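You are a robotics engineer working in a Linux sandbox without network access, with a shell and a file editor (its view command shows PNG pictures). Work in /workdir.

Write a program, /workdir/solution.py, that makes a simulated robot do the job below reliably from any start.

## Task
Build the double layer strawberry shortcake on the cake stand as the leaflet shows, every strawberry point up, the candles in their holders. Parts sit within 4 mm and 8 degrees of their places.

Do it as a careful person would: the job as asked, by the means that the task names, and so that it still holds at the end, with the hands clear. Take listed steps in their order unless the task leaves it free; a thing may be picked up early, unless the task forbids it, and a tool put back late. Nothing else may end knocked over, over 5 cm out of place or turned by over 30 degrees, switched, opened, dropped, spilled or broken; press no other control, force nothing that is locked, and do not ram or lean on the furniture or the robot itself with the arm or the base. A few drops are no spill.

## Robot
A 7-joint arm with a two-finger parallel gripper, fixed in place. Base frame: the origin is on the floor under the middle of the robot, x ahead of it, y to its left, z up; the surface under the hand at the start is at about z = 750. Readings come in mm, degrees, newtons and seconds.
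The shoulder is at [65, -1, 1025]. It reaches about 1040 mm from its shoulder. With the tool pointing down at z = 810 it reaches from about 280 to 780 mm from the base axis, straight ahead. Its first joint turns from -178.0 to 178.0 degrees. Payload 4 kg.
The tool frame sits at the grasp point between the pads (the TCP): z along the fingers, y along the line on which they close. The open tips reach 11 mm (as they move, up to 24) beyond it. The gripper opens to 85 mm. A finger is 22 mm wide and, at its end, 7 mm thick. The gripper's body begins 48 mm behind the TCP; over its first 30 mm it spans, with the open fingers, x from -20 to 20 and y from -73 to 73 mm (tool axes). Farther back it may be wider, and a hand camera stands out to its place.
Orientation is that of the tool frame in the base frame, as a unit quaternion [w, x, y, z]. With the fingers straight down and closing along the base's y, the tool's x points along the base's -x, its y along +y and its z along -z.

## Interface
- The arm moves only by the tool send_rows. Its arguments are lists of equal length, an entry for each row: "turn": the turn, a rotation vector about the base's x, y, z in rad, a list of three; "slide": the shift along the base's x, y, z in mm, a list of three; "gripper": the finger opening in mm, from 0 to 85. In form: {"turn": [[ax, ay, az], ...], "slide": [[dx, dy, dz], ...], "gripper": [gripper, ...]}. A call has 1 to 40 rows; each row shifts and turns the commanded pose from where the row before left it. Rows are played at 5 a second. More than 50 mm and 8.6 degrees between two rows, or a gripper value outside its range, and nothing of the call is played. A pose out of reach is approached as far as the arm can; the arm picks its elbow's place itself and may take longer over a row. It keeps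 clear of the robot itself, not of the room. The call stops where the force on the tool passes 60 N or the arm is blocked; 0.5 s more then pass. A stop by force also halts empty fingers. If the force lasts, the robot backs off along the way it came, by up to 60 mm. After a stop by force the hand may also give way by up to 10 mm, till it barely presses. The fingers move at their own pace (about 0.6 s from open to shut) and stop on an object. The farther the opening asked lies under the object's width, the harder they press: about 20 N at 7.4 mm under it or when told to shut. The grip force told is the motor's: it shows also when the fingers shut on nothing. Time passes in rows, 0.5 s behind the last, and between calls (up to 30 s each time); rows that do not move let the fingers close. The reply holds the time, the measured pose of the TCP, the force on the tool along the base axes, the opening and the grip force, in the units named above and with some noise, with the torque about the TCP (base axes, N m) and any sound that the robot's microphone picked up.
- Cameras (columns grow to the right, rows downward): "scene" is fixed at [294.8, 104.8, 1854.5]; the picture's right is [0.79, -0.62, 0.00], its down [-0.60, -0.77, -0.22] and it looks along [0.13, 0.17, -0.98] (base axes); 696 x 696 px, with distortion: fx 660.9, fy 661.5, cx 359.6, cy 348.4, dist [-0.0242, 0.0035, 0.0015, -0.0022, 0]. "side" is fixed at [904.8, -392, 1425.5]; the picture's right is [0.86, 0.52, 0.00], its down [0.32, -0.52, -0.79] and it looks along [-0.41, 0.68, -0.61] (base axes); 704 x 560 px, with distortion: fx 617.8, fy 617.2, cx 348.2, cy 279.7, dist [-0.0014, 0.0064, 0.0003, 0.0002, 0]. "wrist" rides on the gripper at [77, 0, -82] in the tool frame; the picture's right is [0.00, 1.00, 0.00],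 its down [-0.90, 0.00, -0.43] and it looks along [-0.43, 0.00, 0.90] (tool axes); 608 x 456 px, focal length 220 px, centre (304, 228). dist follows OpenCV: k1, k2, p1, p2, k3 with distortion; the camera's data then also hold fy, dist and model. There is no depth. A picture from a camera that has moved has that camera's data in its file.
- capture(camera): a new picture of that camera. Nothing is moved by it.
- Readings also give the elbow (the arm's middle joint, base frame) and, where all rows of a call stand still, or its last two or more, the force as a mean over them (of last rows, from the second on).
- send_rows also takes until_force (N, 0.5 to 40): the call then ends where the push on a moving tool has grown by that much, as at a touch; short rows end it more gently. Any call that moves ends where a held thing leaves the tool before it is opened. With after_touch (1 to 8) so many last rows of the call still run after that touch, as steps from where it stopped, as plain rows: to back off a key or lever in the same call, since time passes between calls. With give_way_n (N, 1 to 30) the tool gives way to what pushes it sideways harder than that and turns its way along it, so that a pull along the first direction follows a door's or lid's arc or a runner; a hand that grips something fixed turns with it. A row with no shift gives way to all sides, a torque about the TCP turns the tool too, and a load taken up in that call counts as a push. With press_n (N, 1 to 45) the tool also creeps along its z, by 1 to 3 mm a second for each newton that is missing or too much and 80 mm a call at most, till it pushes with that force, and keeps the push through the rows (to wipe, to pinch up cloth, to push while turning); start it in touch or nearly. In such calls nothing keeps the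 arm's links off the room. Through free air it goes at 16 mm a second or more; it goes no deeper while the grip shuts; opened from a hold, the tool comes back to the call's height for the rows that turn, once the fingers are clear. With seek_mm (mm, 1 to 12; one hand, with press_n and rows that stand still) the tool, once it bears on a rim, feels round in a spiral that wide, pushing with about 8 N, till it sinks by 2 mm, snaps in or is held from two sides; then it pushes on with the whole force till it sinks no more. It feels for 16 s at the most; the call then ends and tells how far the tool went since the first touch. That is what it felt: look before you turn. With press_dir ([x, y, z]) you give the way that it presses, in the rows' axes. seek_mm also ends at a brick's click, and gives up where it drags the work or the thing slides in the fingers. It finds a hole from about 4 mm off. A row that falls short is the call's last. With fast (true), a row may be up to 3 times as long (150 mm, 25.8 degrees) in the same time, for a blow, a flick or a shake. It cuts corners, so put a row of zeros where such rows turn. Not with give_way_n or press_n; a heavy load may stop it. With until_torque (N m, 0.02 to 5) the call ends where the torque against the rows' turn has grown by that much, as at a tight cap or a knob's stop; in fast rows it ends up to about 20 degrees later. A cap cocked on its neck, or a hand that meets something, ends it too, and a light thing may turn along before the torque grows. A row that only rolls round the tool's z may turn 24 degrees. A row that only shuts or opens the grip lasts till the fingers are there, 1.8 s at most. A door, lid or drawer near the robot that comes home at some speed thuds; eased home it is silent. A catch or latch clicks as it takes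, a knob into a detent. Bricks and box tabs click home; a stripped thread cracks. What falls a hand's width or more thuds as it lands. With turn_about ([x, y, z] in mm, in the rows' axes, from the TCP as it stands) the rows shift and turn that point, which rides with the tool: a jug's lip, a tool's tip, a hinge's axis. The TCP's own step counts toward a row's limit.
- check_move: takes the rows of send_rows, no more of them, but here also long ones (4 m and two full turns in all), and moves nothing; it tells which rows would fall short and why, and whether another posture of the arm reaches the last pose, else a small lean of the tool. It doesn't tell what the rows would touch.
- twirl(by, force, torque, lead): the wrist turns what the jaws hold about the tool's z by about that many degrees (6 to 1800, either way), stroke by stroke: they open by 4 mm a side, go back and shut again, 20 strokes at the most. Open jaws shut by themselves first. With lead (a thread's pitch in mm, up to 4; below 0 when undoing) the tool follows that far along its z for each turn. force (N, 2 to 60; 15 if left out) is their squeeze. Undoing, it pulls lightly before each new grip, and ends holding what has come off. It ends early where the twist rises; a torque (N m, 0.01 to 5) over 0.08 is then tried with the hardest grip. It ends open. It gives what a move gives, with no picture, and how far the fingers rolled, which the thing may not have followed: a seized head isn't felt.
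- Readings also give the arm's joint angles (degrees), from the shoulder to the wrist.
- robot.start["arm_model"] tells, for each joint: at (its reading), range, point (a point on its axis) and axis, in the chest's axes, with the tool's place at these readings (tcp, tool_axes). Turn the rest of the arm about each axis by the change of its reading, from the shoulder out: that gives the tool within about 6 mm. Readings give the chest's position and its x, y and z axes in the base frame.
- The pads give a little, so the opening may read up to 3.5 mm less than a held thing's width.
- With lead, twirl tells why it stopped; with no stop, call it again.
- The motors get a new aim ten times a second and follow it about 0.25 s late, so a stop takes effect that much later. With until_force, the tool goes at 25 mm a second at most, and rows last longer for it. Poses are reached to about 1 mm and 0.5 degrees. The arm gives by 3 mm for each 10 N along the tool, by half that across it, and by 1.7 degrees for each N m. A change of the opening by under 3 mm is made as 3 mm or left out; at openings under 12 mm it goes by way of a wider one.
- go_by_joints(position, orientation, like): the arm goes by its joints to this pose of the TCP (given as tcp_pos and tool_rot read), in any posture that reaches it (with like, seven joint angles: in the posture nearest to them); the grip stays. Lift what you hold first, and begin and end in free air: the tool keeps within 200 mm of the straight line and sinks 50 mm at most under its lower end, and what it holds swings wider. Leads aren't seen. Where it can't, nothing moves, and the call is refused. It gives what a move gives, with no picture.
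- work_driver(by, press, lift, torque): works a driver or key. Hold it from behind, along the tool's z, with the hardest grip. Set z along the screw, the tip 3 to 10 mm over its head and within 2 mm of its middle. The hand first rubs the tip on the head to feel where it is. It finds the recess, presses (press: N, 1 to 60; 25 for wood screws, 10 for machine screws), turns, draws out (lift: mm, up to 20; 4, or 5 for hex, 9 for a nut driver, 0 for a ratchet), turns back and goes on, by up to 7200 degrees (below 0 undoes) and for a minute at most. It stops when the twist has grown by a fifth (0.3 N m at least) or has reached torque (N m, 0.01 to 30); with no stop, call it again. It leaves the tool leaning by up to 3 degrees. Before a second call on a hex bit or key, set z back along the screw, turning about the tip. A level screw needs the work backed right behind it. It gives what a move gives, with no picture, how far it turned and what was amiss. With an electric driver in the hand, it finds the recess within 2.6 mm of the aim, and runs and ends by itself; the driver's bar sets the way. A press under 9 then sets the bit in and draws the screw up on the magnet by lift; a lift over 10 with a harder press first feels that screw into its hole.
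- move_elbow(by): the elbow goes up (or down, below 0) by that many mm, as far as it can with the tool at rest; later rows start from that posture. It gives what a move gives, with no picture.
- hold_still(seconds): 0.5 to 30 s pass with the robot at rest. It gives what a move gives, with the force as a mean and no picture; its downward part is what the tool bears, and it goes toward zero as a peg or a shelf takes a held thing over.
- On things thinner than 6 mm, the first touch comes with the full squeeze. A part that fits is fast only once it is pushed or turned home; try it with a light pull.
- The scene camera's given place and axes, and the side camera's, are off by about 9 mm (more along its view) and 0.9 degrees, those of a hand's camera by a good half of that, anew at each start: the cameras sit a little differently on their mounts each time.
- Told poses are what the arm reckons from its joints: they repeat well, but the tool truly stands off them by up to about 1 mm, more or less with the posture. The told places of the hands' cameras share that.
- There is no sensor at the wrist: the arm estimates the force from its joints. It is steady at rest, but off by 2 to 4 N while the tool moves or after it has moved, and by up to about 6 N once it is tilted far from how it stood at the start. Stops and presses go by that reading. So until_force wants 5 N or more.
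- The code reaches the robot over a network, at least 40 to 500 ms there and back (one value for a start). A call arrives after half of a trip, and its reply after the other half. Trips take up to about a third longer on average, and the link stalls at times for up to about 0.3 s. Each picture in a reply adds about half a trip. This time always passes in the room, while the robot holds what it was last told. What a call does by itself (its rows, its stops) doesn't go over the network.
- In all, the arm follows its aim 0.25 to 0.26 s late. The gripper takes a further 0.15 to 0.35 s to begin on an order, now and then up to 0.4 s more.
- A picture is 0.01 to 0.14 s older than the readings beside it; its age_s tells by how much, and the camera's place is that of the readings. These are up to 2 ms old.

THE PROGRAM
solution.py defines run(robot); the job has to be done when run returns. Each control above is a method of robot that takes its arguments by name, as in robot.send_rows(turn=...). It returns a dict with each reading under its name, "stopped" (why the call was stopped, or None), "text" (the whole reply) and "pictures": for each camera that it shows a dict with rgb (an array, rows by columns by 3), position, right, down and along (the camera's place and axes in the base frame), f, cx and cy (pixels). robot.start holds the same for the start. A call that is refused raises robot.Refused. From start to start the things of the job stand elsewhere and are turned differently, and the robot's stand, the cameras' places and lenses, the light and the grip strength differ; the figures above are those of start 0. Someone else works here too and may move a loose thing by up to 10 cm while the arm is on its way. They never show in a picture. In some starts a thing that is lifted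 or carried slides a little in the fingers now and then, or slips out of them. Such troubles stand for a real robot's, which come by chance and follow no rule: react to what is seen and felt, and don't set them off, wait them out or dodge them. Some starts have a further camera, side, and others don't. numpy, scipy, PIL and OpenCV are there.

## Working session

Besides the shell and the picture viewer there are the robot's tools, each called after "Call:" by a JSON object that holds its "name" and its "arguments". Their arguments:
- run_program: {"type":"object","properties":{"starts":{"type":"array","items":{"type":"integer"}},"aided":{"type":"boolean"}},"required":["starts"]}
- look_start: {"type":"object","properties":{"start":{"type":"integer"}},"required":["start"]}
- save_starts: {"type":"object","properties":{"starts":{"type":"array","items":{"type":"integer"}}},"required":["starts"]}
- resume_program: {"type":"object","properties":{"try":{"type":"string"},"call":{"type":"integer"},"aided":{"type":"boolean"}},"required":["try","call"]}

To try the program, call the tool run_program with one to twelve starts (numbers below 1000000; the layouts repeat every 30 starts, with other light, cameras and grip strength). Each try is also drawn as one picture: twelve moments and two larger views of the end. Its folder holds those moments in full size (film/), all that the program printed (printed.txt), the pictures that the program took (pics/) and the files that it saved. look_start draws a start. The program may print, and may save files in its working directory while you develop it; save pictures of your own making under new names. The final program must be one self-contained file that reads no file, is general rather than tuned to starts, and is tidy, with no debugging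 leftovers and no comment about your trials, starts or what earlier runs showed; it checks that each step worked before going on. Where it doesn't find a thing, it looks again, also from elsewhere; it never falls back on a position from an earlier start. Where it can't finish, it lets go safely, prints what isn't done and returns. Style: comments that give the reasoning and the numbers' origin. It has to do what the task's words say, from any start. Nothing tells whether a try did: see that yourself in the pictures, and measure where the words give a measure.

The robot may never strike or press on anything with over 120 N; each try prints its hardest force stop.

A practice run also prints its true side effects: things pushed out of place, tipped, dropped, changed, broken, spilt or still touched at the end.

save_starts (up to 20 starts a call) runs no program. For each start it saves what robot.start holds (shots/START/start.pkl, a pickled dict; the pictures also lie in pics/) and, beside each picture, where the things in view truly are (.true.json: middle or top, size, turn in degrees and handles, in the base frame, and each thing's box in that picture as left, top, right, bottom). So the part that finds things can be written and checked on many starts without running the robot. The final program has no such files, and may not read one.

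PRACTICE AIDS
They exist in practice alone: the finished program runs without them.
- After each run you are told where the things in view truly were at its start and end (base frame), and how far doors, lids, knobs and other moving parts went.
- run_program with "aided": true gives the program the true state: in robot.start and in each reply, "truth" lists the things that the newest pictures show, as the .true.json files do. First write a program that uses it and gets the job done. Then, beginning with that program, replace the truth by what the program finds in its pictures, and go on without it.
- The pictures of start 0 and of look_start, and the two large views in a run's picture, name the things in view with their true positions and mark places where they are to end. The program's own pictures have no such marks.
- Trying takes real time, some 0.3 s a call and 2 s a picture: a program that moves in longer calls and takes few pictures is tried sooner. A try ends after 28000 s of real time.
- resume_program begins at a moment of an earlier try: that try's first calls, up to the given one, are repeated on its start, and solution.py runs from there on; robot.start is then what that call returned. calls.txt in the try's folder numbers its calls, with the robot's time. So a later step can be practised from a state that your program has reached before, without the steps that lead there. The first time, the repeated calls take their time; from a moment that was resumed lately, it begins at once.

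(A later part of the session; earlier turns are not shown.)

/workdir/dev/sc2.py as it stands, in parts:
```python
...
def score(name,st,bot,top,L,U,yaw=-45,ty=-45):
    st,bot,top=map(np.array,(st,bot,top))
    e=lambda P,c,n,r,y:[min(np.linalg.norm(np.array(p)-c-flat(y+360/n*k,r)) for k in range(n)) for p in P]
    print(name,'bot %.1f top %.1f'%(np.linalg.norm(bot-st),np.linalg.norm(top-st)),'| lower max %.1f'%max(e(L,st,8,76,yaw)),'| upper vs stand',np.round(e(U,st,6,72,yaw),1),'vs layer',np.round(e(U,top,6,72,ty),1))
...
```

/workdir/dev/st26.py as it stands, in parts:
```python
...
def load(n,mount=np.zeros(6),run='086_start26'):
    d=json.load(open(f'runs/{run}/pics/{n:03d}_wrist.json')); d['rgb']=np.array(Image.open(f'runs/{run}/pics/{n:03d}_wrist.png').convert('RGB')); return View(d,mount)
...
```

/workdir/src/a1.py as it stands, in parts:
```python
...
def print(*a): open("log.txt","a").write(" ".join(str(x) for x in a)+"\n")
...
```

Call:
{"name": "run_program", "arguments": {"starts": [300,301,302,303,304,305,306,307,308,309,310,311]}}

```text
start 300: the program ran to its end; ended at 715 s after 416 calls; force stops 0; side effects: none; picture: runs/098_start300/film.png
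truly, at the start (base frame, mm): cake stand middle [547.0, 365.0, 777.0], turned -45.0 degrees; bottom sponge layer middle [363.0, 584.0, 825.0], turned -35.0 degrees; top sponge layer middle [767.0, 181.0, 816.0], turned -35.0 degrees; hulled strawberry middle [298.0, 349.0, 777.0], turned -45.0 degrees; hulled strawberry middle [319.0, 421.0, 777.0], turned 2.0 degrees; hulled strawberry middle [244.0, 397.0, 777.0], turned 49.0 degrees; hulled strawberry middle [268.0, 471.0, 777.0], turned 96.0 degrees; hulled strawberry middle [196.0, 451.0, 777.0], turned 143.0 degrees; hulled strawberry middle [212.0, 518.0, 777.0], turned -170.0 degrees; hulled strawberry middle [148.0, 504.0, 777.0], turned -123.0 degrees; hulled strawberry middle [530.0, 114.0, 777.0], turned -76.0 degrees; hulled strawberry middle [600.0, 133.0, 777.0], turned -29.0 degrees; hulled strawberry middle [585.0, 67.0, 777.0], turned 18.0 degrees; hulled strawberry middle [650.0, 81.0, 777.0], turned 65.0 degrees; hulled strawberry middle [633.0, 14.0, 777.0], turned 112.0 degrees; hulled strawberry middle [705.0, 34.0, 777.0], turned 159.0 degrees
truly, at the end (base frame, mm): cake stand middle [547.0, 365.0, 777.0], turned -45.0 degrees; bottom sponge layer middle [547.0, 365.0, 821.0], turned -45.0 degrees; top sponge layer middle [547.0, 365.0, 883.0], turned -45.0 degrees; hulled strawberry middle [547.0, 289.0, 840.0], turned -66.0 degrees; hulled strawberry middle [493.0, 310.0, 840.0], turned -19.0 degrees; hulled strawberry middle [472.0, 364.0, 840.0], turned 28.0 degrees; hulled strawberry middle [493.0, 418.0, 840.0], turned 76.0 degrees; hulled strawberry middle [547.0, 441.0, 840.0], turned 115.0 degrees; hulled strawberry middle [601.0, 419.0, 840.0], turned 156.0 degrees;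 hulled strawberry middle [623.0, 365.0, 840.0], turned -166.0 degrees; hulled strawberry middle [601.0, 311.0, 840.0], turned -61.0 degrees; hulled strawberry middle [496.0, 416.0, 911.0], turned 0.0 degrees; hulled strawberry middle [617.0, 384.0, 911.0], turned 43.0 degrees; hulled strawberry middle [528.0, 296.0, 911.0], turned 89.0 degrees; hulled strawberry middle [566.0, 435.0, 911.0], turned 149.0 degrees; hulled strawberry middle [478.0, 347.0, 911.0], turned -168.0 degrees
The cake is built.

start 301: the program ran to its end; ended at 781 s after 424 calls; force stops 0; side effects: none; picture: runs/098_start301/film.png
truly, at the start (base frame, mm): cake stand middle [544.0, 365.0, 777.0], turned -45.0 degrees; bottom sponge layer middle [361.0, 585.0, 825.0], turned -35.0 degrees; top sponge layer middle [763.0, 181.0, 816.0], turned -35.0 degrees; hulled strawberry middle [295.0, 349.0, 777.0], turned -45.0 degrees; hulled strawberry middle [316.0, 421.0, 777.0], turned 2.0 degrees; hulled strawberry middle [241.0, 397.0, 777.0], turned 49.0 degrees; hulled strawberry middle [265.0, 472.0, 777.0], turned 96.0 degrees; hulled strawberry middle [194.0, 452.0, 777.0], turned 143.0 degrees; hulled strawberry middle [210.0, 519.0, 777.0], turned -170.0 degrees; hulled strawberry middle [145.0, 505.0, 777.0], turned -123.0 degrees; hulled strawberry middle [526.0, 114.0, 777.0], turned -76.0 degrees; hulled strawberry middle [596.0, 133.0, 777.0], turned -29.0 degrees; hulled strawberry middle [581.0, 67.0, 777.0], turned 18.0 degrees; hulled strawberry middle [646.0, 81.0, 777.0], turned 65.0 degrees; hulled strawberry middle [630.0, 14.0, 777.0], turned 112.0 degrees; hulled strawberry middle [701.0, 34.0, 777.0], turned 159.0 degrees
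truly, at the end (base frame, mm): cake stand middle [544.0, 365.0, 777.0], turned -45.0 degrees; bottom sponge layer middle [544.0, 365.0, 821.0], turned -45.0 degrees; top sponge layer middle [545.0, 365.0, 883.0], turned -45.0 degrees; hulled strawberry middle [543.0, 290.0, 840.0], turned -67.0 degrees; hulled strawberry middle [490.0, 312.0, 840.0], turned -19.0 degrees; hulled strawberry middle [469.0, 365.0, 840.0], turned 28.0 degrees; hulled strawberry middle [490.0, 418.0, 840.0], turned 76.0 degrees; hulled strawberry middle [544.0, 441.0, 840.0], turned 115.0 degrees; hulled strawberry middle [598.0, 420.0, 840.0], turned -179.0 degrees; hulled strawberry middle [620.0, 365.0, 840.0], turned -165.0 degrees; hulled strawberry middle [598.0, 311.0, 840.0], turned -60.0 degrees; hulled strawberry middle [494.0, 416.0, 911.0], turned 0.0 degrees; hulled strawberry middle [615.0, 384.0, 911.0], turned 43.0 degrees; hulled strawberry middle [525.0, 296.0, 911.0], turned 88.0 degrees; hulled strawberry middle [563.0, 435.0, 911.0], turned 150.0 degrees; hulled strawberry middle [475.0, 347.0, 911.0], turned -169.0 degrees
The cake is built.

start 302: the program ran to its end; ended at 754 s after 423 calls; force stops 0; side effects: none; picture: runs/098_start302/film.png
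truly, at the start (base frame, mm): cake stand middle [532.0, 380.0, 777.0], turned -44.0 degrees; bottom sponge layer middle [346.0, 597.0, 825.0], turned -34.0 degrees; top sponge layer middle [753.0, 198.0, 816.0], turned -34.0 degrees; hulled strawberry middle [282.0, 361.0, 777.0], turned -44.0 degrees; hulled strawberry middle [303.0, 433.0, 777.0], turned 3.0 degrees; hulled strawberry middle [228.0, 408.0, 777.0], turned 50.0 degrees; hulled strawberry middle [251.0, 483.0, 777.0], turned 97.0 degrees; hulled strawberry middle [180.0, 462.0, 777.0], turned 144.0 degrees; hulled strawberry middle [196.0, 529.0, 777.0], turned -169.0 degrees; hulled strawberry middle [131.0, 515.0, 777.0], turned -122.0 degrees; hulled strawberry middle [517.0, 129.0, 777.0], turned -75.0 degrees; hulled strawberry middle [587.0, 148.0, 777.0], turned -28.0 degrees; hulled strawberry middle [572.0, 82.0, 777.0], turned 19.0 degrees; hulled strawberry middle [637.0, 97.0, 777.0], turned 66.0 degrees; hulled strawberry middle [621.0, 30.0, 777.0], turned 113.0 degrees; hulled strawberry middle [693.0, 51.0, 777.0], turned 160.0 degrees
truly, at the end (base frame, mm): cake stand middle [532.0, 380.0, 777.0], turned -44.0 degrees; bottom sponge layer middle [532.0, 380.0, 821.0], turned -44.0 degrees; top sponge layer middle [532.0, 379.0, 883.0], turned -45.0 degrees; hulled strawberry middle [533.0, 304.0, 840.0], turned -67.0 degrees; hulled strawberry middle [479.0, 326.0, 840.0], turned -5.0 degrees; hulled strawberry middle [456.0, 380.0, 840.0], turned 29.0 degrees; hulled strawberry middle [478.0, 433.0, 840.0], turned 76.0 degrees; hulled strawberry middle [532.0, 456.0, 840.0], turned 115.0 degrees; hulled strawberry middle [586.0, 433.0, 840.0], turned 157.0 degrees; hulled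 strawberry middle [607.0, 381.0, 840.0], turned -165.0 degrees; hulled strawberry middle [586.0, 327.0, 840.0], turned -60.0 degrees; hulled strawberry middle [480.0, 430.0, 911.0], turned 0.0 degrees; hulled strawberry middle [601.0, 399.0, 911.0], turned 43.0 degrees; hulled strawberry middle [514.0, 310.0, 911.0], turned 89.0 degrees; hulled strawberry middle [550.0, 449.0, 911.0], turned 149.0 degrees; hulled strawberry middle [462.0, 361.0, 911.0], turned -166.0 degrees
The cake is built.

start 303: the program ran to its end; ended at 832 s after 446 calls; force stops 0; side effects: none; picture: runs/098_start303/film.png
truly, at the start (base frame, mm): cake stand middle [547.0, 365.0, 777.0], turned -45.0 degrees; bottom sponge layer middle [363.0, 584.0, 825.0], turned -35.0 degrees; top sponge layer middle [767.0, 181.0, 816.0], turned -35.0 degrees; hulled strawberry middle [298.0, 349.0, 777.0], turned -45.0 degrees; hulled strawberry middle [319.0, 421.0, 777.0], turned 2.0 degrees; hulled strawberry middle [244.0, 397.0, 777.0], turned 49.0 degrees; hulled strawberry middle [268.0, 471.0, 777.0], turned 96.0 degrees; hulled strawberry middle [197.0, 451.0, 777.0], turned 143.0 degrees; hulled strawberry middle [212.0, 518.0, 777.0], turned -170.0 degrees; hulled strawberry middle [148.0, 504.0, 777.0], turned -123.0 degrees; hulled strawberry middle [530.0, 114.0, 777.0], turned -76.0 degrees; hulled strawberry middle [600.0, 133.0, 777.0], turned -29.0 degrees; hulled strawberry middle [585.0, 67.0, 777.0], turned 18.0 degrees; hulled strawberry middle [650.0, 81.0, 777.0], turned 65.0 degrees; hulled strawberry middle [633.0, 14.0, 777.0], turned 112.0 degrees; hulled strawberry middle [705.0, 34.0, 777.0], turned 159.0 degrees
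truly, at the end (base frame, mm): cake stand middle [547.0, 365.0, 777.0], turned -45.0 degrees; bottom sponge layer middle [546.0, 365.0, 821.0], turned -45.0 degrees; top sponge layer middle [547.0, 365.0, 883.0], turned -46.0 degrees; hulled strawberry middle [547.0, 289.0, 840.0], turned -67.0 degrees; hulled strawberry middle [493.0, 312.0, 840.0], turned -19.0 degrees; hulled strawberry middle [471.0, 366.0, 840.0], turned 29.0 degrees; hulled strawberry middle [493.0, 419.0, 840.0], turned 75.0 degrees; hulled strawberry middle [547.0, 440.0, 840.0], turned 115.0 degrees; hulled strawberry middle [601.0, 417.0, 840.0], turned 157.0 degrees; hulled strawberry middle [623.0, 366.0, 840.0], turned -165.0 degrees; hulled strawberry middle [600.0, 311.0, 840.0], turned -61.0 degrees; hulled strawberry middle [497.0, 416.0, 911.0], turned 0.0 degrees; hulled strawberry middle [617.0, 383.0, 911.0], turned 43.0 degrees; hulled strawberry middle [529.0, 296.0, 911.0], turned 89.0 degrees; hulled strawberry middle [567.0, 435.0, 911.0], turned 148.0 degrees; hulled strawberry middle [477.0, 347.0, 911.0], turned -167.0 degrees
The cake is built.

start 304: the program ran to its end; ended at 719 s after 393 calls; force stops 0; side effects: none; picture: runs/098_start304/film.png
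truly, at the start (base frame, mm): cake stand middle [547.0, 365.0, 777.0], turned -45.0 degrees; bottom sponge layer middle [363.0, 584.0, 825.0], turned -35.0 degrees; top sponge layer middle [767.0, 181.0, 816.0], turned -35.0 degrees; hulled strawberry middle [298.0, 349.0, 777.0], turned -45.0 degrees; hulled strawberry middle [319.0, 421.0, 777.0], turned 2.0 degrees; hulled strawberry middle [244.0, 397.0, 777.0], turned 49.0 degrees; hulled strawberry middle [268.0, 471.0, 777.0], turned 96.0 degrees; hulled strawberry middle [197.0, 451.0, 777.0], turned 143.0 degrees; hulled strawberry middle [212.0, 518.0, 777.0], turned -170.0 degrees; hulled strawberry middle [148.0, 504.0, 777.0], turned -123.0 degrees; hulled strawberry middle [530.0, 114.0, 777.0], turned -76.0 degrees; hulled strawberry middle [600.0, 133.0, 777.0], turned -29.0 degrees; hulled strawberry middle [585.0, 67.0, 777.0], turned 18.0 degrees; hulled strawberry middle [650.0, 81.0, 777.0], turned 65.0 degrees; hulled strawberry middle [633.0, 14.0, 777.0], turned 112.0 degrees; hulled strawberry middle [705.0, 34.0, 777.0], turned 159.0 degrees
truly, at the end (base frame, mm): cake stand middle [547.0, 365.0, 777.0], turned -45.0 degrees; bottom sponge layer middle [547.0, 365.0, 821.0], turned -45.0 degrees; top sponge layer middle [548.0, 366.0, 883.0], turned -45.0 degrees; hulled strawberry middle [548.0, 289.0, 840.0], turned -67.0 degrees; hulled strawberry middle [493.0, 311.0, 840.0], turned -18.0 degrees; hulled strawberry middle [471.0, 366.0, 840.0], turned 28.0 degrees; hulled strawberry middle [493.0, 419.0, 840.0], turned 76.0 degrees; hulled strawberry middle [548.0, 441.0, 840.0], turned 115.0 degrees; hulled strawberry middle [601.0, 418.0, 840.0], turned 157.0 degrees;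 hulled strawberry middle [622.0, 366.0, 840.0], turned -166.0 degrees; hulled strawberry middle [601.0, 312.0, 840.0], turned -61.0 degrees; hulled strawberry middle [497.0, 417.0, 911.0], turned 0.0 degrees; hulled strawberry middle [618.0, 385.0, 911.0], turned 43.0 degrees; hulled strawberry middle [530.0, 297.0, 911.0], turned 89.0 degrees; hulled strawberry middle [567.0, 436.0, 911.0], turned 148.0 degrees; hulled strawberry middle [478.0, 348.0, 911.0], turned -168.0 degrees
The cake is built.

start 305: the program ran to its end; ended at 777 s after 409 calls; force stops 0; side effects: none; picture: runs/098_start305/film.png
truly, at the start (base frame, mm): cake stand middle [539.0, 379.0, 777.0], turned -45.0 degrees; bottom sponge layer middle [355.0, 598.0, 825.0], turned -35.0 degrees; top sponge layer middle [758.0, 195.0, 816.0], turned -35.0 degrees; hulled strawberry middle [289.0, 363.0, 777.0], turned -45.0 degrees; hulled strawberry middle [311.0, 435.0, 777.0], turned 2.0 degrees; hulled strawberry middle [236.0, 411.0, 777.0], turned 49.0 degrees; hulled strawberry middle [259.0, 485.0, 777.0], turned 96.0 degrees; hulled strawberry middle [188.0, 465.0, 777.0], turned 143.0 degrees; hulled strawberry middle [204.0, 532.0, 777.0], turned -170.0 degrees; hulled strawberry middle [139.0, 518.0, 777.0], turned -123.0 degrees; hulled strawberry middle [521.0, 128.0, 777.0], turned -76.0 degrees; hulled strawberry middle [591.0, 147.0, 777.0], turned -29.0 degrees; hulled strawberry middle [576.0, 81.0, 777.0], turned 18.0 degrees; hulled strawberry middle [641.0, 95.0, 777.0], turned 65.0 degrees; hulled strawberry middle [625.0, 28.0, 777.0], turned 112.0 degrees; hulled strawberry middle [696.0, 48.0, 777.0], turned 159.0 degrees
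truly, at the end (base frame, mm): cake stand middle [539.0, 379.0, 777.0], turned -45.0 degrees; bottom sponge layer middle [539.0, 379.0, 821.0], turned -45.0 degrees; top sponge layer middle [539.0, 378.0, 883.0], turned -45.0 degrees; hulled strawberry middle [540.0, 302.0, 840.0], turned -68.0 degrees; hulled strawberry middle [485.0, 325.0, 840.0], turned -19.0 degrees; hulled strawberry middle [463.0, 379.0, 840.0], turned 29.0 degrees; hulled strawberry middle [485.0, 433.0, 840.0], turned 76.0 degrees; hulled strawberry middle [539.0, 455.0, 840.0], turned 114.0 degrees; hulled strawberry middle [593.0, 432.0, 840.0], turned 156.0 degrees; hulled strawberry middle [615.0, 379.0, 840.0], turned -166.0 degrees; hulled strawberry middle [593.0, 325.0, 840.0], turned -80.0 degrees; hulled strawberry middle [489.0, 430.0, 911.0], turned -2.0 degrees; hulled strawberry middle [609.0, 397.0, 911.0], turned 43.0 degrees; hulled strawberry middle [520.0, 309.0, 911.0], turned 88.0 degrees; hulled strawberry middle [558.0, 447.0, 911.0], turned 148.0 degrees; hulled strawberry middle [469.0, 360.0, 911.0], turned -168.0 degrees
The cake is built.

start 306: the program ran to its end; ended at 738 s after 396 calls; force stops 0; side effects: none; picture: runs/098_start306/film.png
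truly, at the start (base frame, mm): cake stand middle [547.0, 365.0, 777.0], turned -45.0 degrees; bottom sponge layer middle [363.0, 584.0, 825.0], turned -35.0 degrees; top sponge layer middle [767.0, 181.0, 816.0], turned -35.0 degrees; hulled strawberry middle [298.0, 349.0, 777.0], turned -45.0 degrees; hulled strawberry middle [319.0, 421.0, 777.0], turned 2.0 degrees; hulled strawberry middle [244.0, 397.0, 777.0], turned 49.0 degrees; hulled strawberry middle [268.0, 471.0, 777.0], turned 96.0 degrees; hulled strawberry middle [196.0, 451.0, 777.0], turned 143.0 degrees; hulled strawberry middle [212.0, 518.0, 777.0], turned -170.0 degrees; hulled strawberry middle [148.0, 504.0, 777.0], turned -123.0 degrees; hulled strawberry middle [530.0, 114.0, 777.0], turned -76.0 degrees; hulled strawberry middle [600.0, 133.0, 777.0], turned -29.0 degrees; hulled strawberry middle [585.0, 67.0, 777.0], turned 18.0 degrees; hulled strawberry middle [650.0, 81.0, 777.0], turned 65.0 degrees; hulled strawberry middle [633.0, 14.0, 777.0], turned 112.0 degrees; hulled strawberry middle [705.0, 34.0, 777.0], turned 159.0 degrees
truly, at the end (base frame, mm): cake stand middle [547.0, 365.0, 777.0], turned -45.0 degrees; bottom sponge layer middle [547.0, 365.0, 821.0], turned -45.0 degrees; top sponge layer middle [547.0, 365.0, 883.0], turned -45.0 degrees; hulled strawberry middle [548.0, 289.0, 840.0], turned -68.0 degrees; hulled strawberry middle [494.0, 311.0, 840.0], turned -19.0 degrees; hulled strawberry middle [471.0, 366.0, 840.0], turned 28.0 degrees; hulled strawberry middle [494.0, 419.0, 840.0], turned 75.0 degrees; hulled strawberry middle [548.0, 441.0, 840.0], turned 115.0 degrees; hulled strawberry middle [601.0, 419.0, 840.0], turned 157.0 degrees;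 hulled strawberry middle [623.0, 365.0, 840.0], turned -165.0 degrees; hulled strawberry middle [601.0, 311.0, 840.0], turned -60.0 degrees; hulled strawberry middle [497.0, 415.0, 911.0], turned 0.0 degrees; hulled strawberry middle [617.0, 383.0, 911.0], turned 43.0 degrees; hulled strawberry middle [529.0, 296.0, 911.0], turned 87.0 degrees; hulled strawberry middle [566.0, 434.0, 911.0], turned 149.0 degrees; hulled strawberry middle [478.0, 347.0, 911.0], turned -167.0 degrees
The cake is built.

start 307: the program ran to its end; ended at 818 s after 422 calls; force stops 0; side effects: none; picture: runs/098_start307/film.png
truly, at the start (base frame, mm): cake stand middle [570.0, 347.0, 777.0], turned -45.0 degrees; bottom sponge layer middle [387.0, 567.0, 825.0], turned -35.0 degrees; top sponge layer middle [788.0, 163.0, 816.0], turned -35.0 degrees; hulled strawberry middle [320.0, 332.0, 777.0], turned -45.0 degrees; hulled strawberry middle [342.0, 404.0, 777.0], turned 2.0 degrees; hulled strawberry middle [267.0, 380.0, 777.0], turned 49.0 degrees; hulled strawberry middle [290.0, 455.0, 777.0], turned 96.0 degrees; hulled strawberry middle [219.0, 435.0, 777.0], turned 143.0 degrees; hulled strawberry middle [236.0, 502.0, 777.0], turned -170.0 degrees; hulled strawberry middle [171.0, 488.0, 777.0], turned -123.0 degrees; hulled strawberry middle [552.0, 97.0, 777.0], turned -76.0 degrees; hulled strawberry middle [622.0, 115.0, 777.0], turned -29.0 degrees; hulled strawberry middle [606.0, 49.0, 777.0], turned 18.0 degrees; hulled strawberry middle [671.0, 63.0, 777.0], turned 65.0 degrees; hulled strawberry middle [655.0, -4.0, 777.0], turned 112.0 degrees; hulled strawberry middle [726.0, 16.0, 777.0], turned 159.0 degrees
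truly, at the end (base frame, mm): cake stand middle [570.0, 347.0, 777.0], turned -45.0 degrees; bottom sponge layer middle [570.0, 347.0, 821.0], turned -45.0 degrees; top sponge layer middle [570.0, 348.0, 883.0], turned -45.0 degrees; hulled strawberry middle [570.0, 272.0, 840.0], turned -66.0 degrees; hulled strawberry middle [516.0, 294.0, 840.0], turned -18.0 degrees; hulled strawberry middle [493.0, 348.0, 840.0], turned 29.0 degrees; hulled strawberry middle [516.0, 401.0, 840.0], turned 76.0 degrees; hulled strawberry middle [571.0, 424.0, 840.0], turned 116.0 degrees; hulled strawberry middle [625.0, 400.0, 840.0], turned 158.0 degrees; hulled strawberry middle [645.0, 347.0, 840.0], turned -165.0 degrees; hulled strawberry middle [624.0, 293.0, 840.0], turned -61.0 degrees; hulled strawberry middle [519.0, 398.0, 911.0], turned -1.0 degrees; hulled strawberry middle [639.0, 366.0, 911.0], turned 44.0 degrees; hulled strawberry middle [552.0, 278.0, 911.0], turned 87.0 degrees; hulled strawberry middle [590.0, 417.0, 911.0], turned 149.0 degrees; hulled strawberry middle [500.0, 329.0, 911.0], turned -169.0 degrees
The cake is built.

start 308: the program ran to its end; ended at 894 s after 412 calls; force stops 0; side effects: none; picture: runs/098_start308/film.png
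truly, at the start (base frame, mm): cake stand middle [535.0, 376.0, 777.0], turned -45.0 degrees; bottom sponge layer middle [351.0, 595.0, 825.0], turned -35.0 degrees; top sponge layer middle [755.0, 192.0, 816.0], turned -35.0 degrees; hulled strawberry middle [286.0, 359.0, 777.0], turned -45.0 degrees; hulled strawberry middle [307.0, 431.0, 777.0], turned 2.0 degrees; hulled strawberry middle [232.0, 407.0, 777.0], turned 49.0 degrees; hulled strawberry middle [255.0, 482.0, 777.0], turned 96.0 degrees; hulled strawberry middle [184.0, 461.0, 777.0], turned 143.0 degrees; hulled strawberry middle [200.0, 528.0, 777.0], turned -170.0 degrees; hulled strawberry middle [135.0, 514.0, 777.0], turned -123.0 degrees; hulled strawberry middle [518.0, 125.0, 777.0], turned -76.0 degrees; hulled strawberry middle [588.0, 144.0, 777.0], turned -29.0 degrees; hulled strawberry middle [573.0, 78.0, 777.0], turned 18.0 degrees; hulled strawberry middle [638.0, 92.0, 777.0], turned 65.0 degrees; hulled strawberry middle [622.0, 25.0, 777.0], turned 112.0 degrees; hulled strawberry middle [693.0, 46.0, 777.0], turned 159.0 degrees
truly, at the end (base frame, mm): cake stand middle [535.0, 376.0, 777.0], turned -45.0 degrees; bottom sponge layer middle [535.0, 376.0, 821.0], turned -45.0 degrees; top sponge layer middle [536.0, 377.0, 883.0], turned -45.0 degrees; hulled strawberry middle [536.0, 300.0, 840.0], turned -68.0 degrees; hulled strawberry middle [481.0, 323.0, 840.0], turned -19.0 degrees; hulled strawberry middle [459.0, 377.0, 840.0], turned 28.0 degrees; hulled strawberry middle [482.0, 430.0, 840.0], turned 76.0 degrees; hulled strawberry middle [536.0, 452.0, 840.0], turned 115.0 degrees; hulled strawberry middle [590.0, 430.0, 840.0], turned 157.0 degrees;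 hulled strawberry middle [611.0, 377.0, 840.0], turned -166.0 degrees; hulled strawberry middle [589.0, 323.0, 840.0], turned -60.0 degrees; hulled strawberry middle [484.0, 427.0, 911.0], turned 1.0 degrees; hulled strawberry middle [605.0, 396.0, 911.0], turned 44.0 degrees; hulled strawberry middle [518.0, 306.0, 911.0], turned 88.0 degrees; hulled strawberry middle [554.0, 446.0, 911.0], turned 150.0 degrees; hulled strawberry middle [466.0, 357.0, 911.0], turned -168.0 degrees
The cake is built.

start 309: the program ran to its end; ended at 781 s after 451 calls; force stops 0; side effects: none; picture: runs/098_start309/film.png
truly, at the start (base frame, mm): cake stand middle [534.0, 375.0, 777.0], turned -45.0 degrees; bottom sponge layer middle [350.0, 594.0, 825.0], turned -35.0 degrees; top sponge layer middle [754.0, 192.0, 816.0], turned -35.0 degrees; hulled strawberry middle [285.0, 359.0, 777.0], turned -45.0 degrees; hulled strawberry middle [306.0, 431.0, 777.0], turned 2.0 degrees; hulled strawberry middle [231.0, 407.0, 777.0], turned 49.0 degrees; hulled strawberry middle [254.0, 481.0, 777.0], turned 96.0 degrees; hulled strawberry middle [183.0, 461.0, 777.0], turned 143.0 degrees; hulled strawberry middle [199.0, 528.0, 777.0], turned -170.0 degrees; hulled strawberry middle [135.0, 514.0, 777.0], turned -123.0 degrees; hulled strawberry middle [517.0, 125.0, 777.0], turned -76.0 degrees; hulled strawberry middle [587.0, 144.0, 777.0], turned -29.0 degrees; hulled strawberry middle [572.0, 78.0, 777.0], turned 18.0 degrees; hulled strawberry middle [637.0, 92.0, 777.0], turned 65.0 degrees; hulled strawberry middle [620.0, 24.0, 777.0], turned 112.0 degrees; hulled strawberry middle [692.0, 45.0, 777.0], turned 159.0 degrees
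truly, at the end (base frame, mm): cake stand middle [534.0, 375.0, 777.0], turned -45.0 degrees; bottom sponge layer middle [534.0, 376.0, 821.0], turned -45.0 degrees; top sponge layer middle [534.0, 375.0, 883.0], turned -45.0 degrees; hulled strawberry middle [534.0, 299.0, 840.0], turned -68.0 degrees; hulled strawberry middle [481.0, 322.0, 840.0], turned -19.0 degrees; hulled strawberry middle [459.0, 376.0, 840.0], turned 29.0 degrees; hulled strawberry middle [481.0, 430.0, 840.0], turned 76.0 degrees; hulled strawberry middle [533.0, 452.0, 840.0], turned 115.0 degrees; hulled strawberry middle [588.0, 429.0, 840.0], turned 157.0 degrees; hulled strawberry middle [611.0, 375.0, 840.0], turned -166.0 degrees; hulled strawberry middle [588.0, 321.0, 840.0], turned -61.0 degrees; hulled strawberry middle [483.0, 426.0, 911.0], turned 0.0 degrees; hulled strawberry middle [603.0, 394.0, 911.0], turned 43.0 degrees; hulled strawberry middle [516.0, 306.0, 911.0], turned 87.0 degrees; hulled strawberry middle [553.0, 445.0, 911.0], turned 150.0 degrees; hulled strawberry middle [465.0, 356.0, 911.0], turned -168.0 degrees
The cake is built.

start 310: the program ran to its end; ended at 922 s after 472 calls; force stops 0; side effects: none; picture: runs/098_start310/film.png
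truly, at the start (base frame, mm): cake stand middle [556.0, 353.0, 777.0], turned -45.0 degrees; bottom sponge layer middle [372.0, 572.0, 825.0], turned -35.0 degrees; top sponge layer middle [775.0, 170.0, 816.0], turned -35.0 degrees; hulled strawberry middle [306.0, 337.0, 777.0], turned -45.0 degrees; hulled strawberry middle [327.0, 409.0, 777.0], turned 2.0 degrees; hulled strawberry middle [252.0, 385.0, 777.0], turned 49.0 degrees; hulled strawberry middle [276.0, 459.0, 777.0], turned 96.0 degrees; hulled strawberry middle [205.0, 439.0, 777.0], turned 143.0 degrees; hulled strawberry middle [221.0, 506.0, 777.0], turned -170.0 degrees; hulled strawberry middle [156.0, 492.0, 777.0], turned -123.0 degrees; hulled strawberry middle [539.0, 103.0, 777.0], turned -76.0 degrees; hulled strawberry middle [609.0, 122.0, 777.0], turned -29.0 degrees; hulled strawberry middle [594.0, 56.0, 777.0], turned 18.0 degrees; hulled strawberry middle [659.0, 70.0, 777.0], turned 65.0 degrees; hulled strawberry middle [643.0, 3.0, 777.0], turned 112.0 degrees; hulled strawberry middle [714.0, 23.0, 777.0], turned 159.0 degrees
truly, at the end (base frame, mm): cake stand middle [556.0, 353.0, 777.0], turned -45.0 degrees; bottom sponge layer middle [555.0, 354.0, 821.0], turned -45.0 degrees; top sponge layer middle [556.0, 353.0, 883.0], turned -45.0 degrees; hulled strawberry middle [557.0, 278.0, 840.0], turned -67.0 degrees; hulled strawberry middle [503.0, 300.0, 840.0], turned -19.0 degrees; hulled strawberry middle [480.0, 354.0, 840.0], turned 29.0 degrees; hulled strawberry middle [502.0, 408.0, 840.0], turned 76.0 degrees; hulled strawberry middle [555.0, 429.0, 840.0], turned 115.0 degrees; hulled strawberry middle [609.0, 407.0, 840.0], turned 157.0 degrees; hulled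 strawberry middle [631.0, 354.0, 840.0], turned -166.0 degrees; hulled strawberry middle [609.0, 300.0, 840.0], turned -60.0 degrees; hulled strawberry middle [505.0, 403.0, 911.0], turned -1.0 degrees; hulled strawberry middle [626.0, 371.0, 911.0], turned 46.0 degrees; hulled strawberry middle [537.0, 284.0, 911.0], turned 88.0 degrees; hulled strawberry middle [574.0, 423.0, 911.0], turned 149.0 degrees; hulled strawberry middle [487.0, 334.0, 911.0], turned -168.0 degrees
The cake is built.

start 311: the program ran to its end; ended at 906 s after 454 calls; force stops 0; side effects: none; picture: runs/098_start311/film.png
truly, at the start (base frame, mm): cake stand middle [547.0, 365.0, 777.0], turned -45.0 degrees; bottom sponge layer middle [363.0, 584.0, 825.0], turned -35.0 degrees; top sponge layer middle [767.0, 181.0, 816.0], turned -35.0 degrees; hulled strawberry middle [298.0, 349.0, 777.0], turned -45.0 degrees; hulled strawberry middle [319.0, 421.0, 777.0], turned 2.0 degrees; hulled strawberry middle [244.0, 397.0, 777.0], turned 49.0 degrees; hulled strawberry middle [268.0, 471.0, 777.0], turned 96.0 degrees; hulled strawberry middle [197.0, 451.0, 777.0], turned 143.0 degrees; hulled strawberry middle [212.0, 518.0, 777.0], turned -170.0 degrees; hulled strawberry middle [148.0, 504.0, 777.0], turned -123.0 degrees; hulled strawberry middle [530.0, 114.0, 777.0], turned -76.0 degrees; hulled strawberry middle [600.0, 133.0, 777.0], turned -29.0 degrees; hulled strawberry middle [585.0, 67.0, 777.0], turned 18.0 degrees; hulled strawberry middle [650.0, 81.0, 777.0], turned 65.0 degrees; hulled strawberry middle [633.0, 14.0, 777.0], turned 112.0 degrees; hulled strawberry middle [705.0, 34.0, 777.0], turned 159.0 degrees
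truly, at the end (base frame, mm): cake stand middle [547.0, 365.0, 777.0], turned -45.0 degrees; bottom sponge layer middle [547.0, 364.0, 821.0], turned -45.0 degrees; top sponge layer middle [548.0, 366.0, 883.0], turned -45.0 degrees; hulled strawberry middle [547.0, 289.0, 840.0], turned -66.0 degrees; hulled strawberry middle [493.0, 312.0, 840.0], turned -19.0 degrees; hulled strawberry middle [471.0, 365.0, 840.0], turned 28.0 degrees; hulled strawberry middle [494.0, 418.0, 840.0], turned 75.0 degrees; hulled strawberry middle [548.0, 440.0, 840.0], turned 115.0 degrees; hulled strawberry middle [600.0, 418.0, 840.0], turned 156.0 degrees; hulled strawberry middle [623.0, 365.0, 840.0], turned -170.0 degrees; hulled strawberry middle [600.0, 311.0, 840.0], turned -60.0 degrees; hulled strawberry middle [497.0, 417.0, 911.0], turned -2.0 degrees; hulled strawberry middle [617.0, 384.0, 911.0], turned 43.0 degrees; hulled strawberry middle [529.0, 296.0, 911.0], turned 88.0 degrees; hulled strawberry middle [567.0, 436.0, 911.0], turned 149.0 degrees; hulled strawberry middle [479.0, 347.0, 911.0], turned -168.0 degrees
The cake is built.
```

```bash
cd /workdir && cat > dev/sc3.py <<'EOF'
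from sc2 import *
P=lambda s:[tuple(map(float,x.split(','))) for x in s.split()]
score(300,(547,365),(547,365),(547,365),P('547,289 493,310 472,364 493,418 547,441 601,419 623,365 601,311'),P('496,416 617,384 528,296 566,435 478,347'))
score(301,(544,365),(544,365),(545,365),P('543,290 490,312 469,365 490,418 544,441 598,420 620,365 598,311'),P('494,416 615,384 525,296 563,435 475,347'))
score(302,(532,380),(532,380),(532,379),P('533,304 479,326 456,380 478,433 532,456 586,433 607,381 586,327'),P('480,430 601,399 514,310 550,449 462,361'),-44)
score(303,(547,365),(546,365),(547,365),P('547,289 493,312 471,366 493,419 547,440 601,417 623,366 600,311'),P('497,416 617,383 529,296 567,435 477,347'),-45,-46)
score(304,(547,365),(547,365),(548,366),P('548,289 493,311 471,366 493,419 548,441 601,418 622,366 601,312'),P('497,417 618,385 530,297 567,436 478,348'))
score(305,(539,379),(539,379),(539,378),P('540,302 485,325 463,379 485,433 539,455 593,432 615,379 593,325'),P('489,430 609,397 520,309 558,447 469,360'))
score(306,(547,365),(547,365),(547,365),P('548,289 494,311 471,366 494,419 548,441 601,419 623,365 601,311'),P('497,415 617,383 529,296 566,434 478,347'))
score(307,(570,347),(570,347),(570,348),P('570,272 516,294 493,348 516,401 571,424 625,400 645,347 624,293'),P('519,398 639,366 552,278 590,417 500,329'))
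score(308,(535,376),(535,376),(536,377),P('536,300 481,323 459,377 482,430 536,452 590,430 611,377 589,323'),P('484,427 605,396 518,306 554,446 466,357'))
score(309,(534,375),(534,376),(534,375),P('534,299 481,322 459,376 481,430 533,452 588,429 611,375 588,321'),P('483,426 603,394 516,306 553,445 465,356'))
score(310,(556,353),(555,354),(556,353),P('557,278 503,300 480,354 502,408 555,429 609,407 631,354 609,300'),P('505,403 626,371 537,284 574,423 487,334'))
score(311,(547,365),(547,364),(548,366),P('547,289 493,312 471,365 494,418 548,440 600,418 623,365 600,311'),P('497,417 617,384 529,296 567,436 479,347'))
EOF
cd dev && python sc3.py; cd ..; ls runs/098_start300 runs/098_start300/film; ls runs/098_start300/pics | tail -4; for d in runs/098_*; do echo $d $(ls $d/pics/*.png | wc -l) $(grep -c go_by $d/calls.txt) $(grep -ci "thud\|left the tool" $d/calls.txt); done
python - <<'EOF'
import glob,cv2,numpy as np
ims=[]
for d in sorted(glob.glob('/workdir/runs/098_*')):
    f=sorted(glob.glob(d+'/pics/*.png'))[-1]; im=cv2.imread(f)[20:380,124:484]
    cv2.putText(im,d[-3:],(5,25),0,.9,(255,0,0),2); ims.append(im)
cv2.imwrite('/tmp/last12.png',np.vstack([np.hstack(ims[k:k+4]) for k in (0,4,8)]))
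EOF
```

```text
300 bot 0.0 top 0.0 | lower max 1.4 | upper vs stand [0.1 0.6 0.7 0.6 0.8] vs layer [0.1 0.6 0.7 0.6 0.8]
301 bot 0.0 top 1.0 | lower max 1.4 | upper vs stand [0.9 1.5 0.7 0.6 0.8] vs layer [0.1 0.6 1.5 0.8 0.8]
302 bot 0.0 top 1.0 | lower max 2.1 | upper vs stand [0.2 0.9 0.6 1.  1.2] vs layer [1.1 1.5 0.8 0.8 0.8]
303 bot 1.0 top 0.0 | lower max 1.8 | upper vs stand [0.9 0.8 0.8 1.4 0.8] vs layer [0.8 0.6 1.9 0.8 0.6]
304 bot 0.0 top 1.4 | lower max 1.4 | upper vs stand [1.4 2.  2.3 2.  1.7] vs layer [0.1 0.6 0.8 0.6 0.8]
305 bot 0.0 top 1.0 | lower max 1.4 | upper vs stand [0.9 0.8 0.6 1.6 0.6] vs layer [1.4 0.6 0.7 0.7 0.8]
306 bot 0.0 top 0.0 | lower max 1.0 | upper vs stand [1.3 0.8 0.8 0.7 0.8] vs layer [1.3 0.8 0.8 0.7 0.8]
307 bot 0.0 top 1.0 | lower max 1.5 | upper vs stand [0.1 0.7 0.8 1.4 0.8] vs layer [0.9 0.8 0.8 1.5 0.6]
308 bot 0.0 top 1.4 | lower max 1.3 | upper vs stand [0.1 1.4 1.7 0.6 0.7] vs layer [1.4 0.7 1.6 0.8 1.4]
309 bot 1.0 top 0.0 | lower max 1.5 | upper vs stand [0.1 0.7 0.8 0.6 0.7] vs layer [0.1 0.7 0.8 0.6 0.7]
310 bot 1.4 top 0.0 | lower max 1.4 | upper vs stand [0.9 0.8 0.7 0.8 0.7] vs layer [0.9 0.8 0.7 0.8 0.7]
311 bot 1.0 top 1.4 | lower max 1.4 | upper vs stand [1.4 0.6 0.8 2.  1.7] vs layer [0.1 0.8 0.6 0.6 0.7]
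runs/098_start300:
calls.txt
film
film.png
pics
printed.txt
solution.py

runs/098_start300/film:
00_0s.png
01_26s.png
02_74s.png
03_102s.png
04_134s.png
05_167s.png
06_234s.png
07_292s.png
08_361s.png
09_450s.png
10_626s.png
11_715s.png
461_wrist.json
461_wrist.png
463_wrist.json
463_wrist.png
runs/098_start300 84 1 0
runs/098_start301 85 1 0
runs/098_start302 85 1 0
runs/098_start303 80 1 0
runs/098_start304 79 1 0
runs/098_start305 82 1 0
runs/098_start306 78 1 0
runs/098_start307 78 1 0
runs/098_start308 79 1 0
runs/098_start309 83 1 0
runs/098_start310 86 1 0
runs/098_start311 84 1 0
```

View /tmp/last12.png

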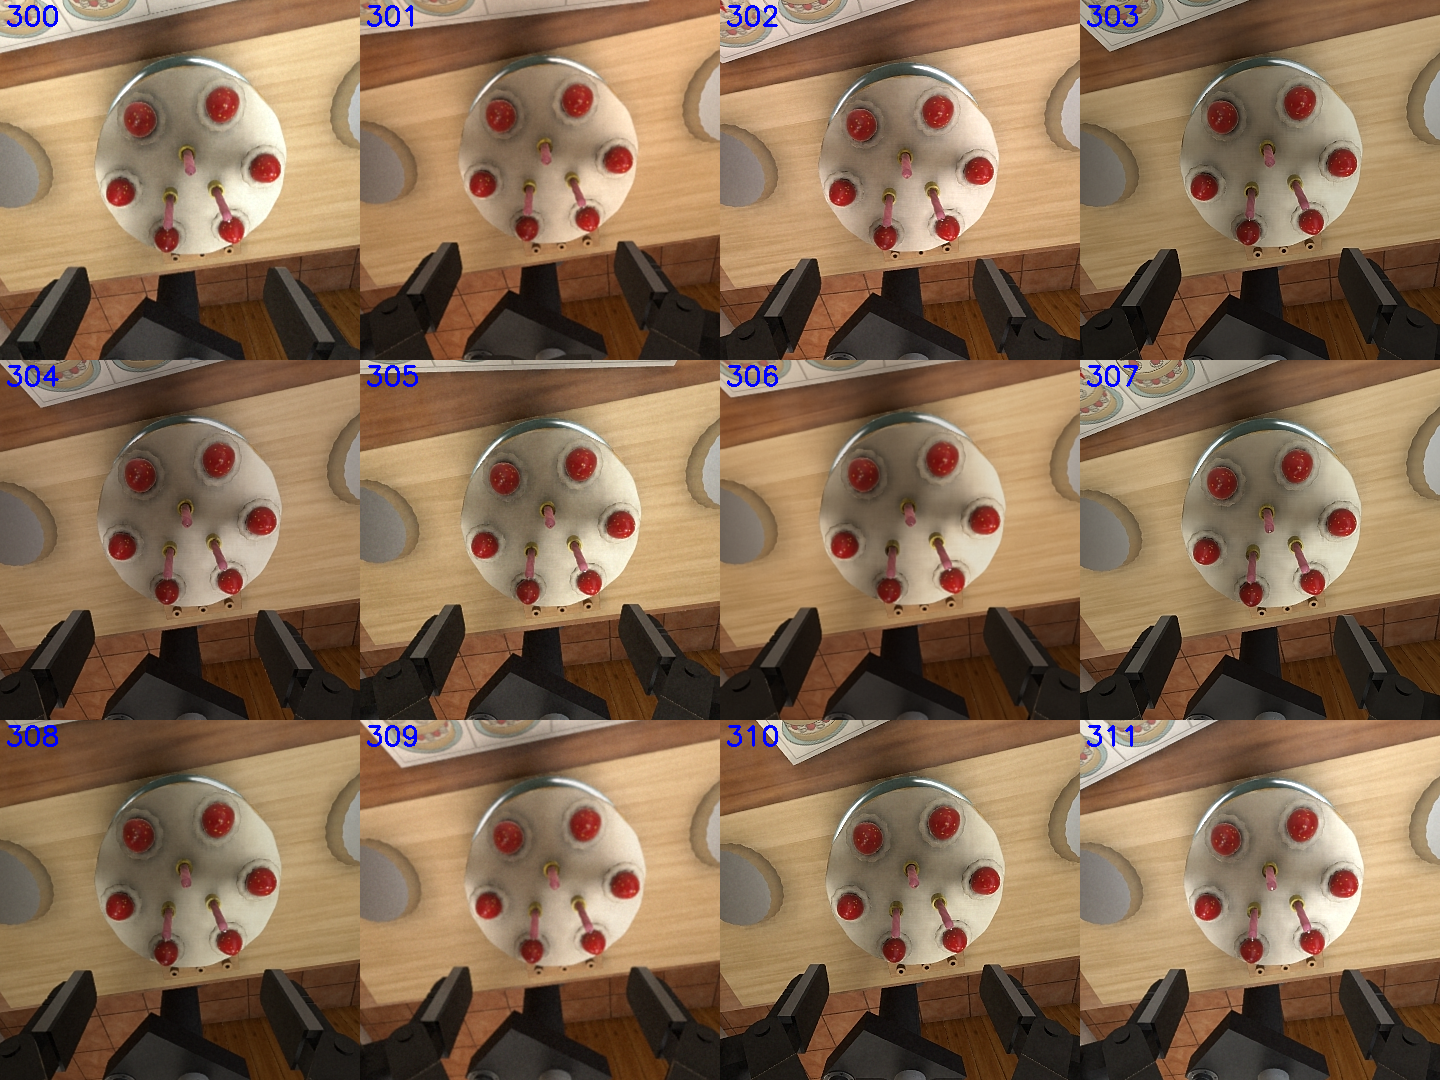

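```bash
cd /workdir && cat > dev/seq.py <<'EOF'
import glob,json,sys,numpy as np
for d in sys.argv[1:]:
    P=np.array([json.load(open(f))['position'] for f in sorted(glob.glob(d+'/pics/*wrist.json'))])
    print(d[5:],len(P),'high views at',[k for k,p in enumerate(P) if p[2]>1085])
EOF
head -c 400 runs/098_start300/pics/461_wrist.json; echo; python dev/seq.py runs/098_*; cmp solution.py runs/098_start300/solution.py && echo same
```

```text
{"position": [546.4, 365.6, 1125.6], "right": [0.5506, -0.8348, 0.0016], "down": [-0.7965, -0.5248, 0.3004], "along": [-0.2499, -0.1666, -0.9539], "f": 220.1, "cx": 304.0, "cy": 228.0, "age_s": 0.038}
098_start300 82 high views at [0, 1, 2, 43, 44, 45, 70, 73, 76, 79, 80, 81]
098_start301 83 high views at [0, 1, 2, 52, 71, 74, 77, 80, 81, 82]
098_start302 83 high views at [0, 1, 2, 51, 52, 71, 74, 77, 80, 81, 82]
098_start303 78 high views at [0, 1, 2, 45, 46, 47, 66, 69, 72, 75, 76, 77]
098_start304 77 high views at [0, 1, 2, 44, 45, 65, 68, 71, 74, 75, 76]
098_start305 80 high views at [0, 1, 2, 48, 49, 68, 71, 74, 77, 78, 79]
098_start306 76 high views at [0, 1, 2, 44, 45, 64, 67, 70, 73, 74, 75]
098_start307 76 high views at [0, 1, 2, 43, 44, 45, 64, 67, 70, 73, 74, 75]
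098_start308 77 high views at [0, 1, 2, 44, 45, 46, 65, 68, 71, 74, 75, 76]
098_start309 81 high views at [0, 1, 2, 46, 47, 69, 72, 75, 78, 79, 80]
098_start310 84 high views at [0, 1, 2, 44, 45, 46, 72, 75, 78, 81, 82, 83]
098_start311 82 high views at [0, 1, 2, 48, 49, 50, 70, 73, 76, 79, 80, 81]
same
```

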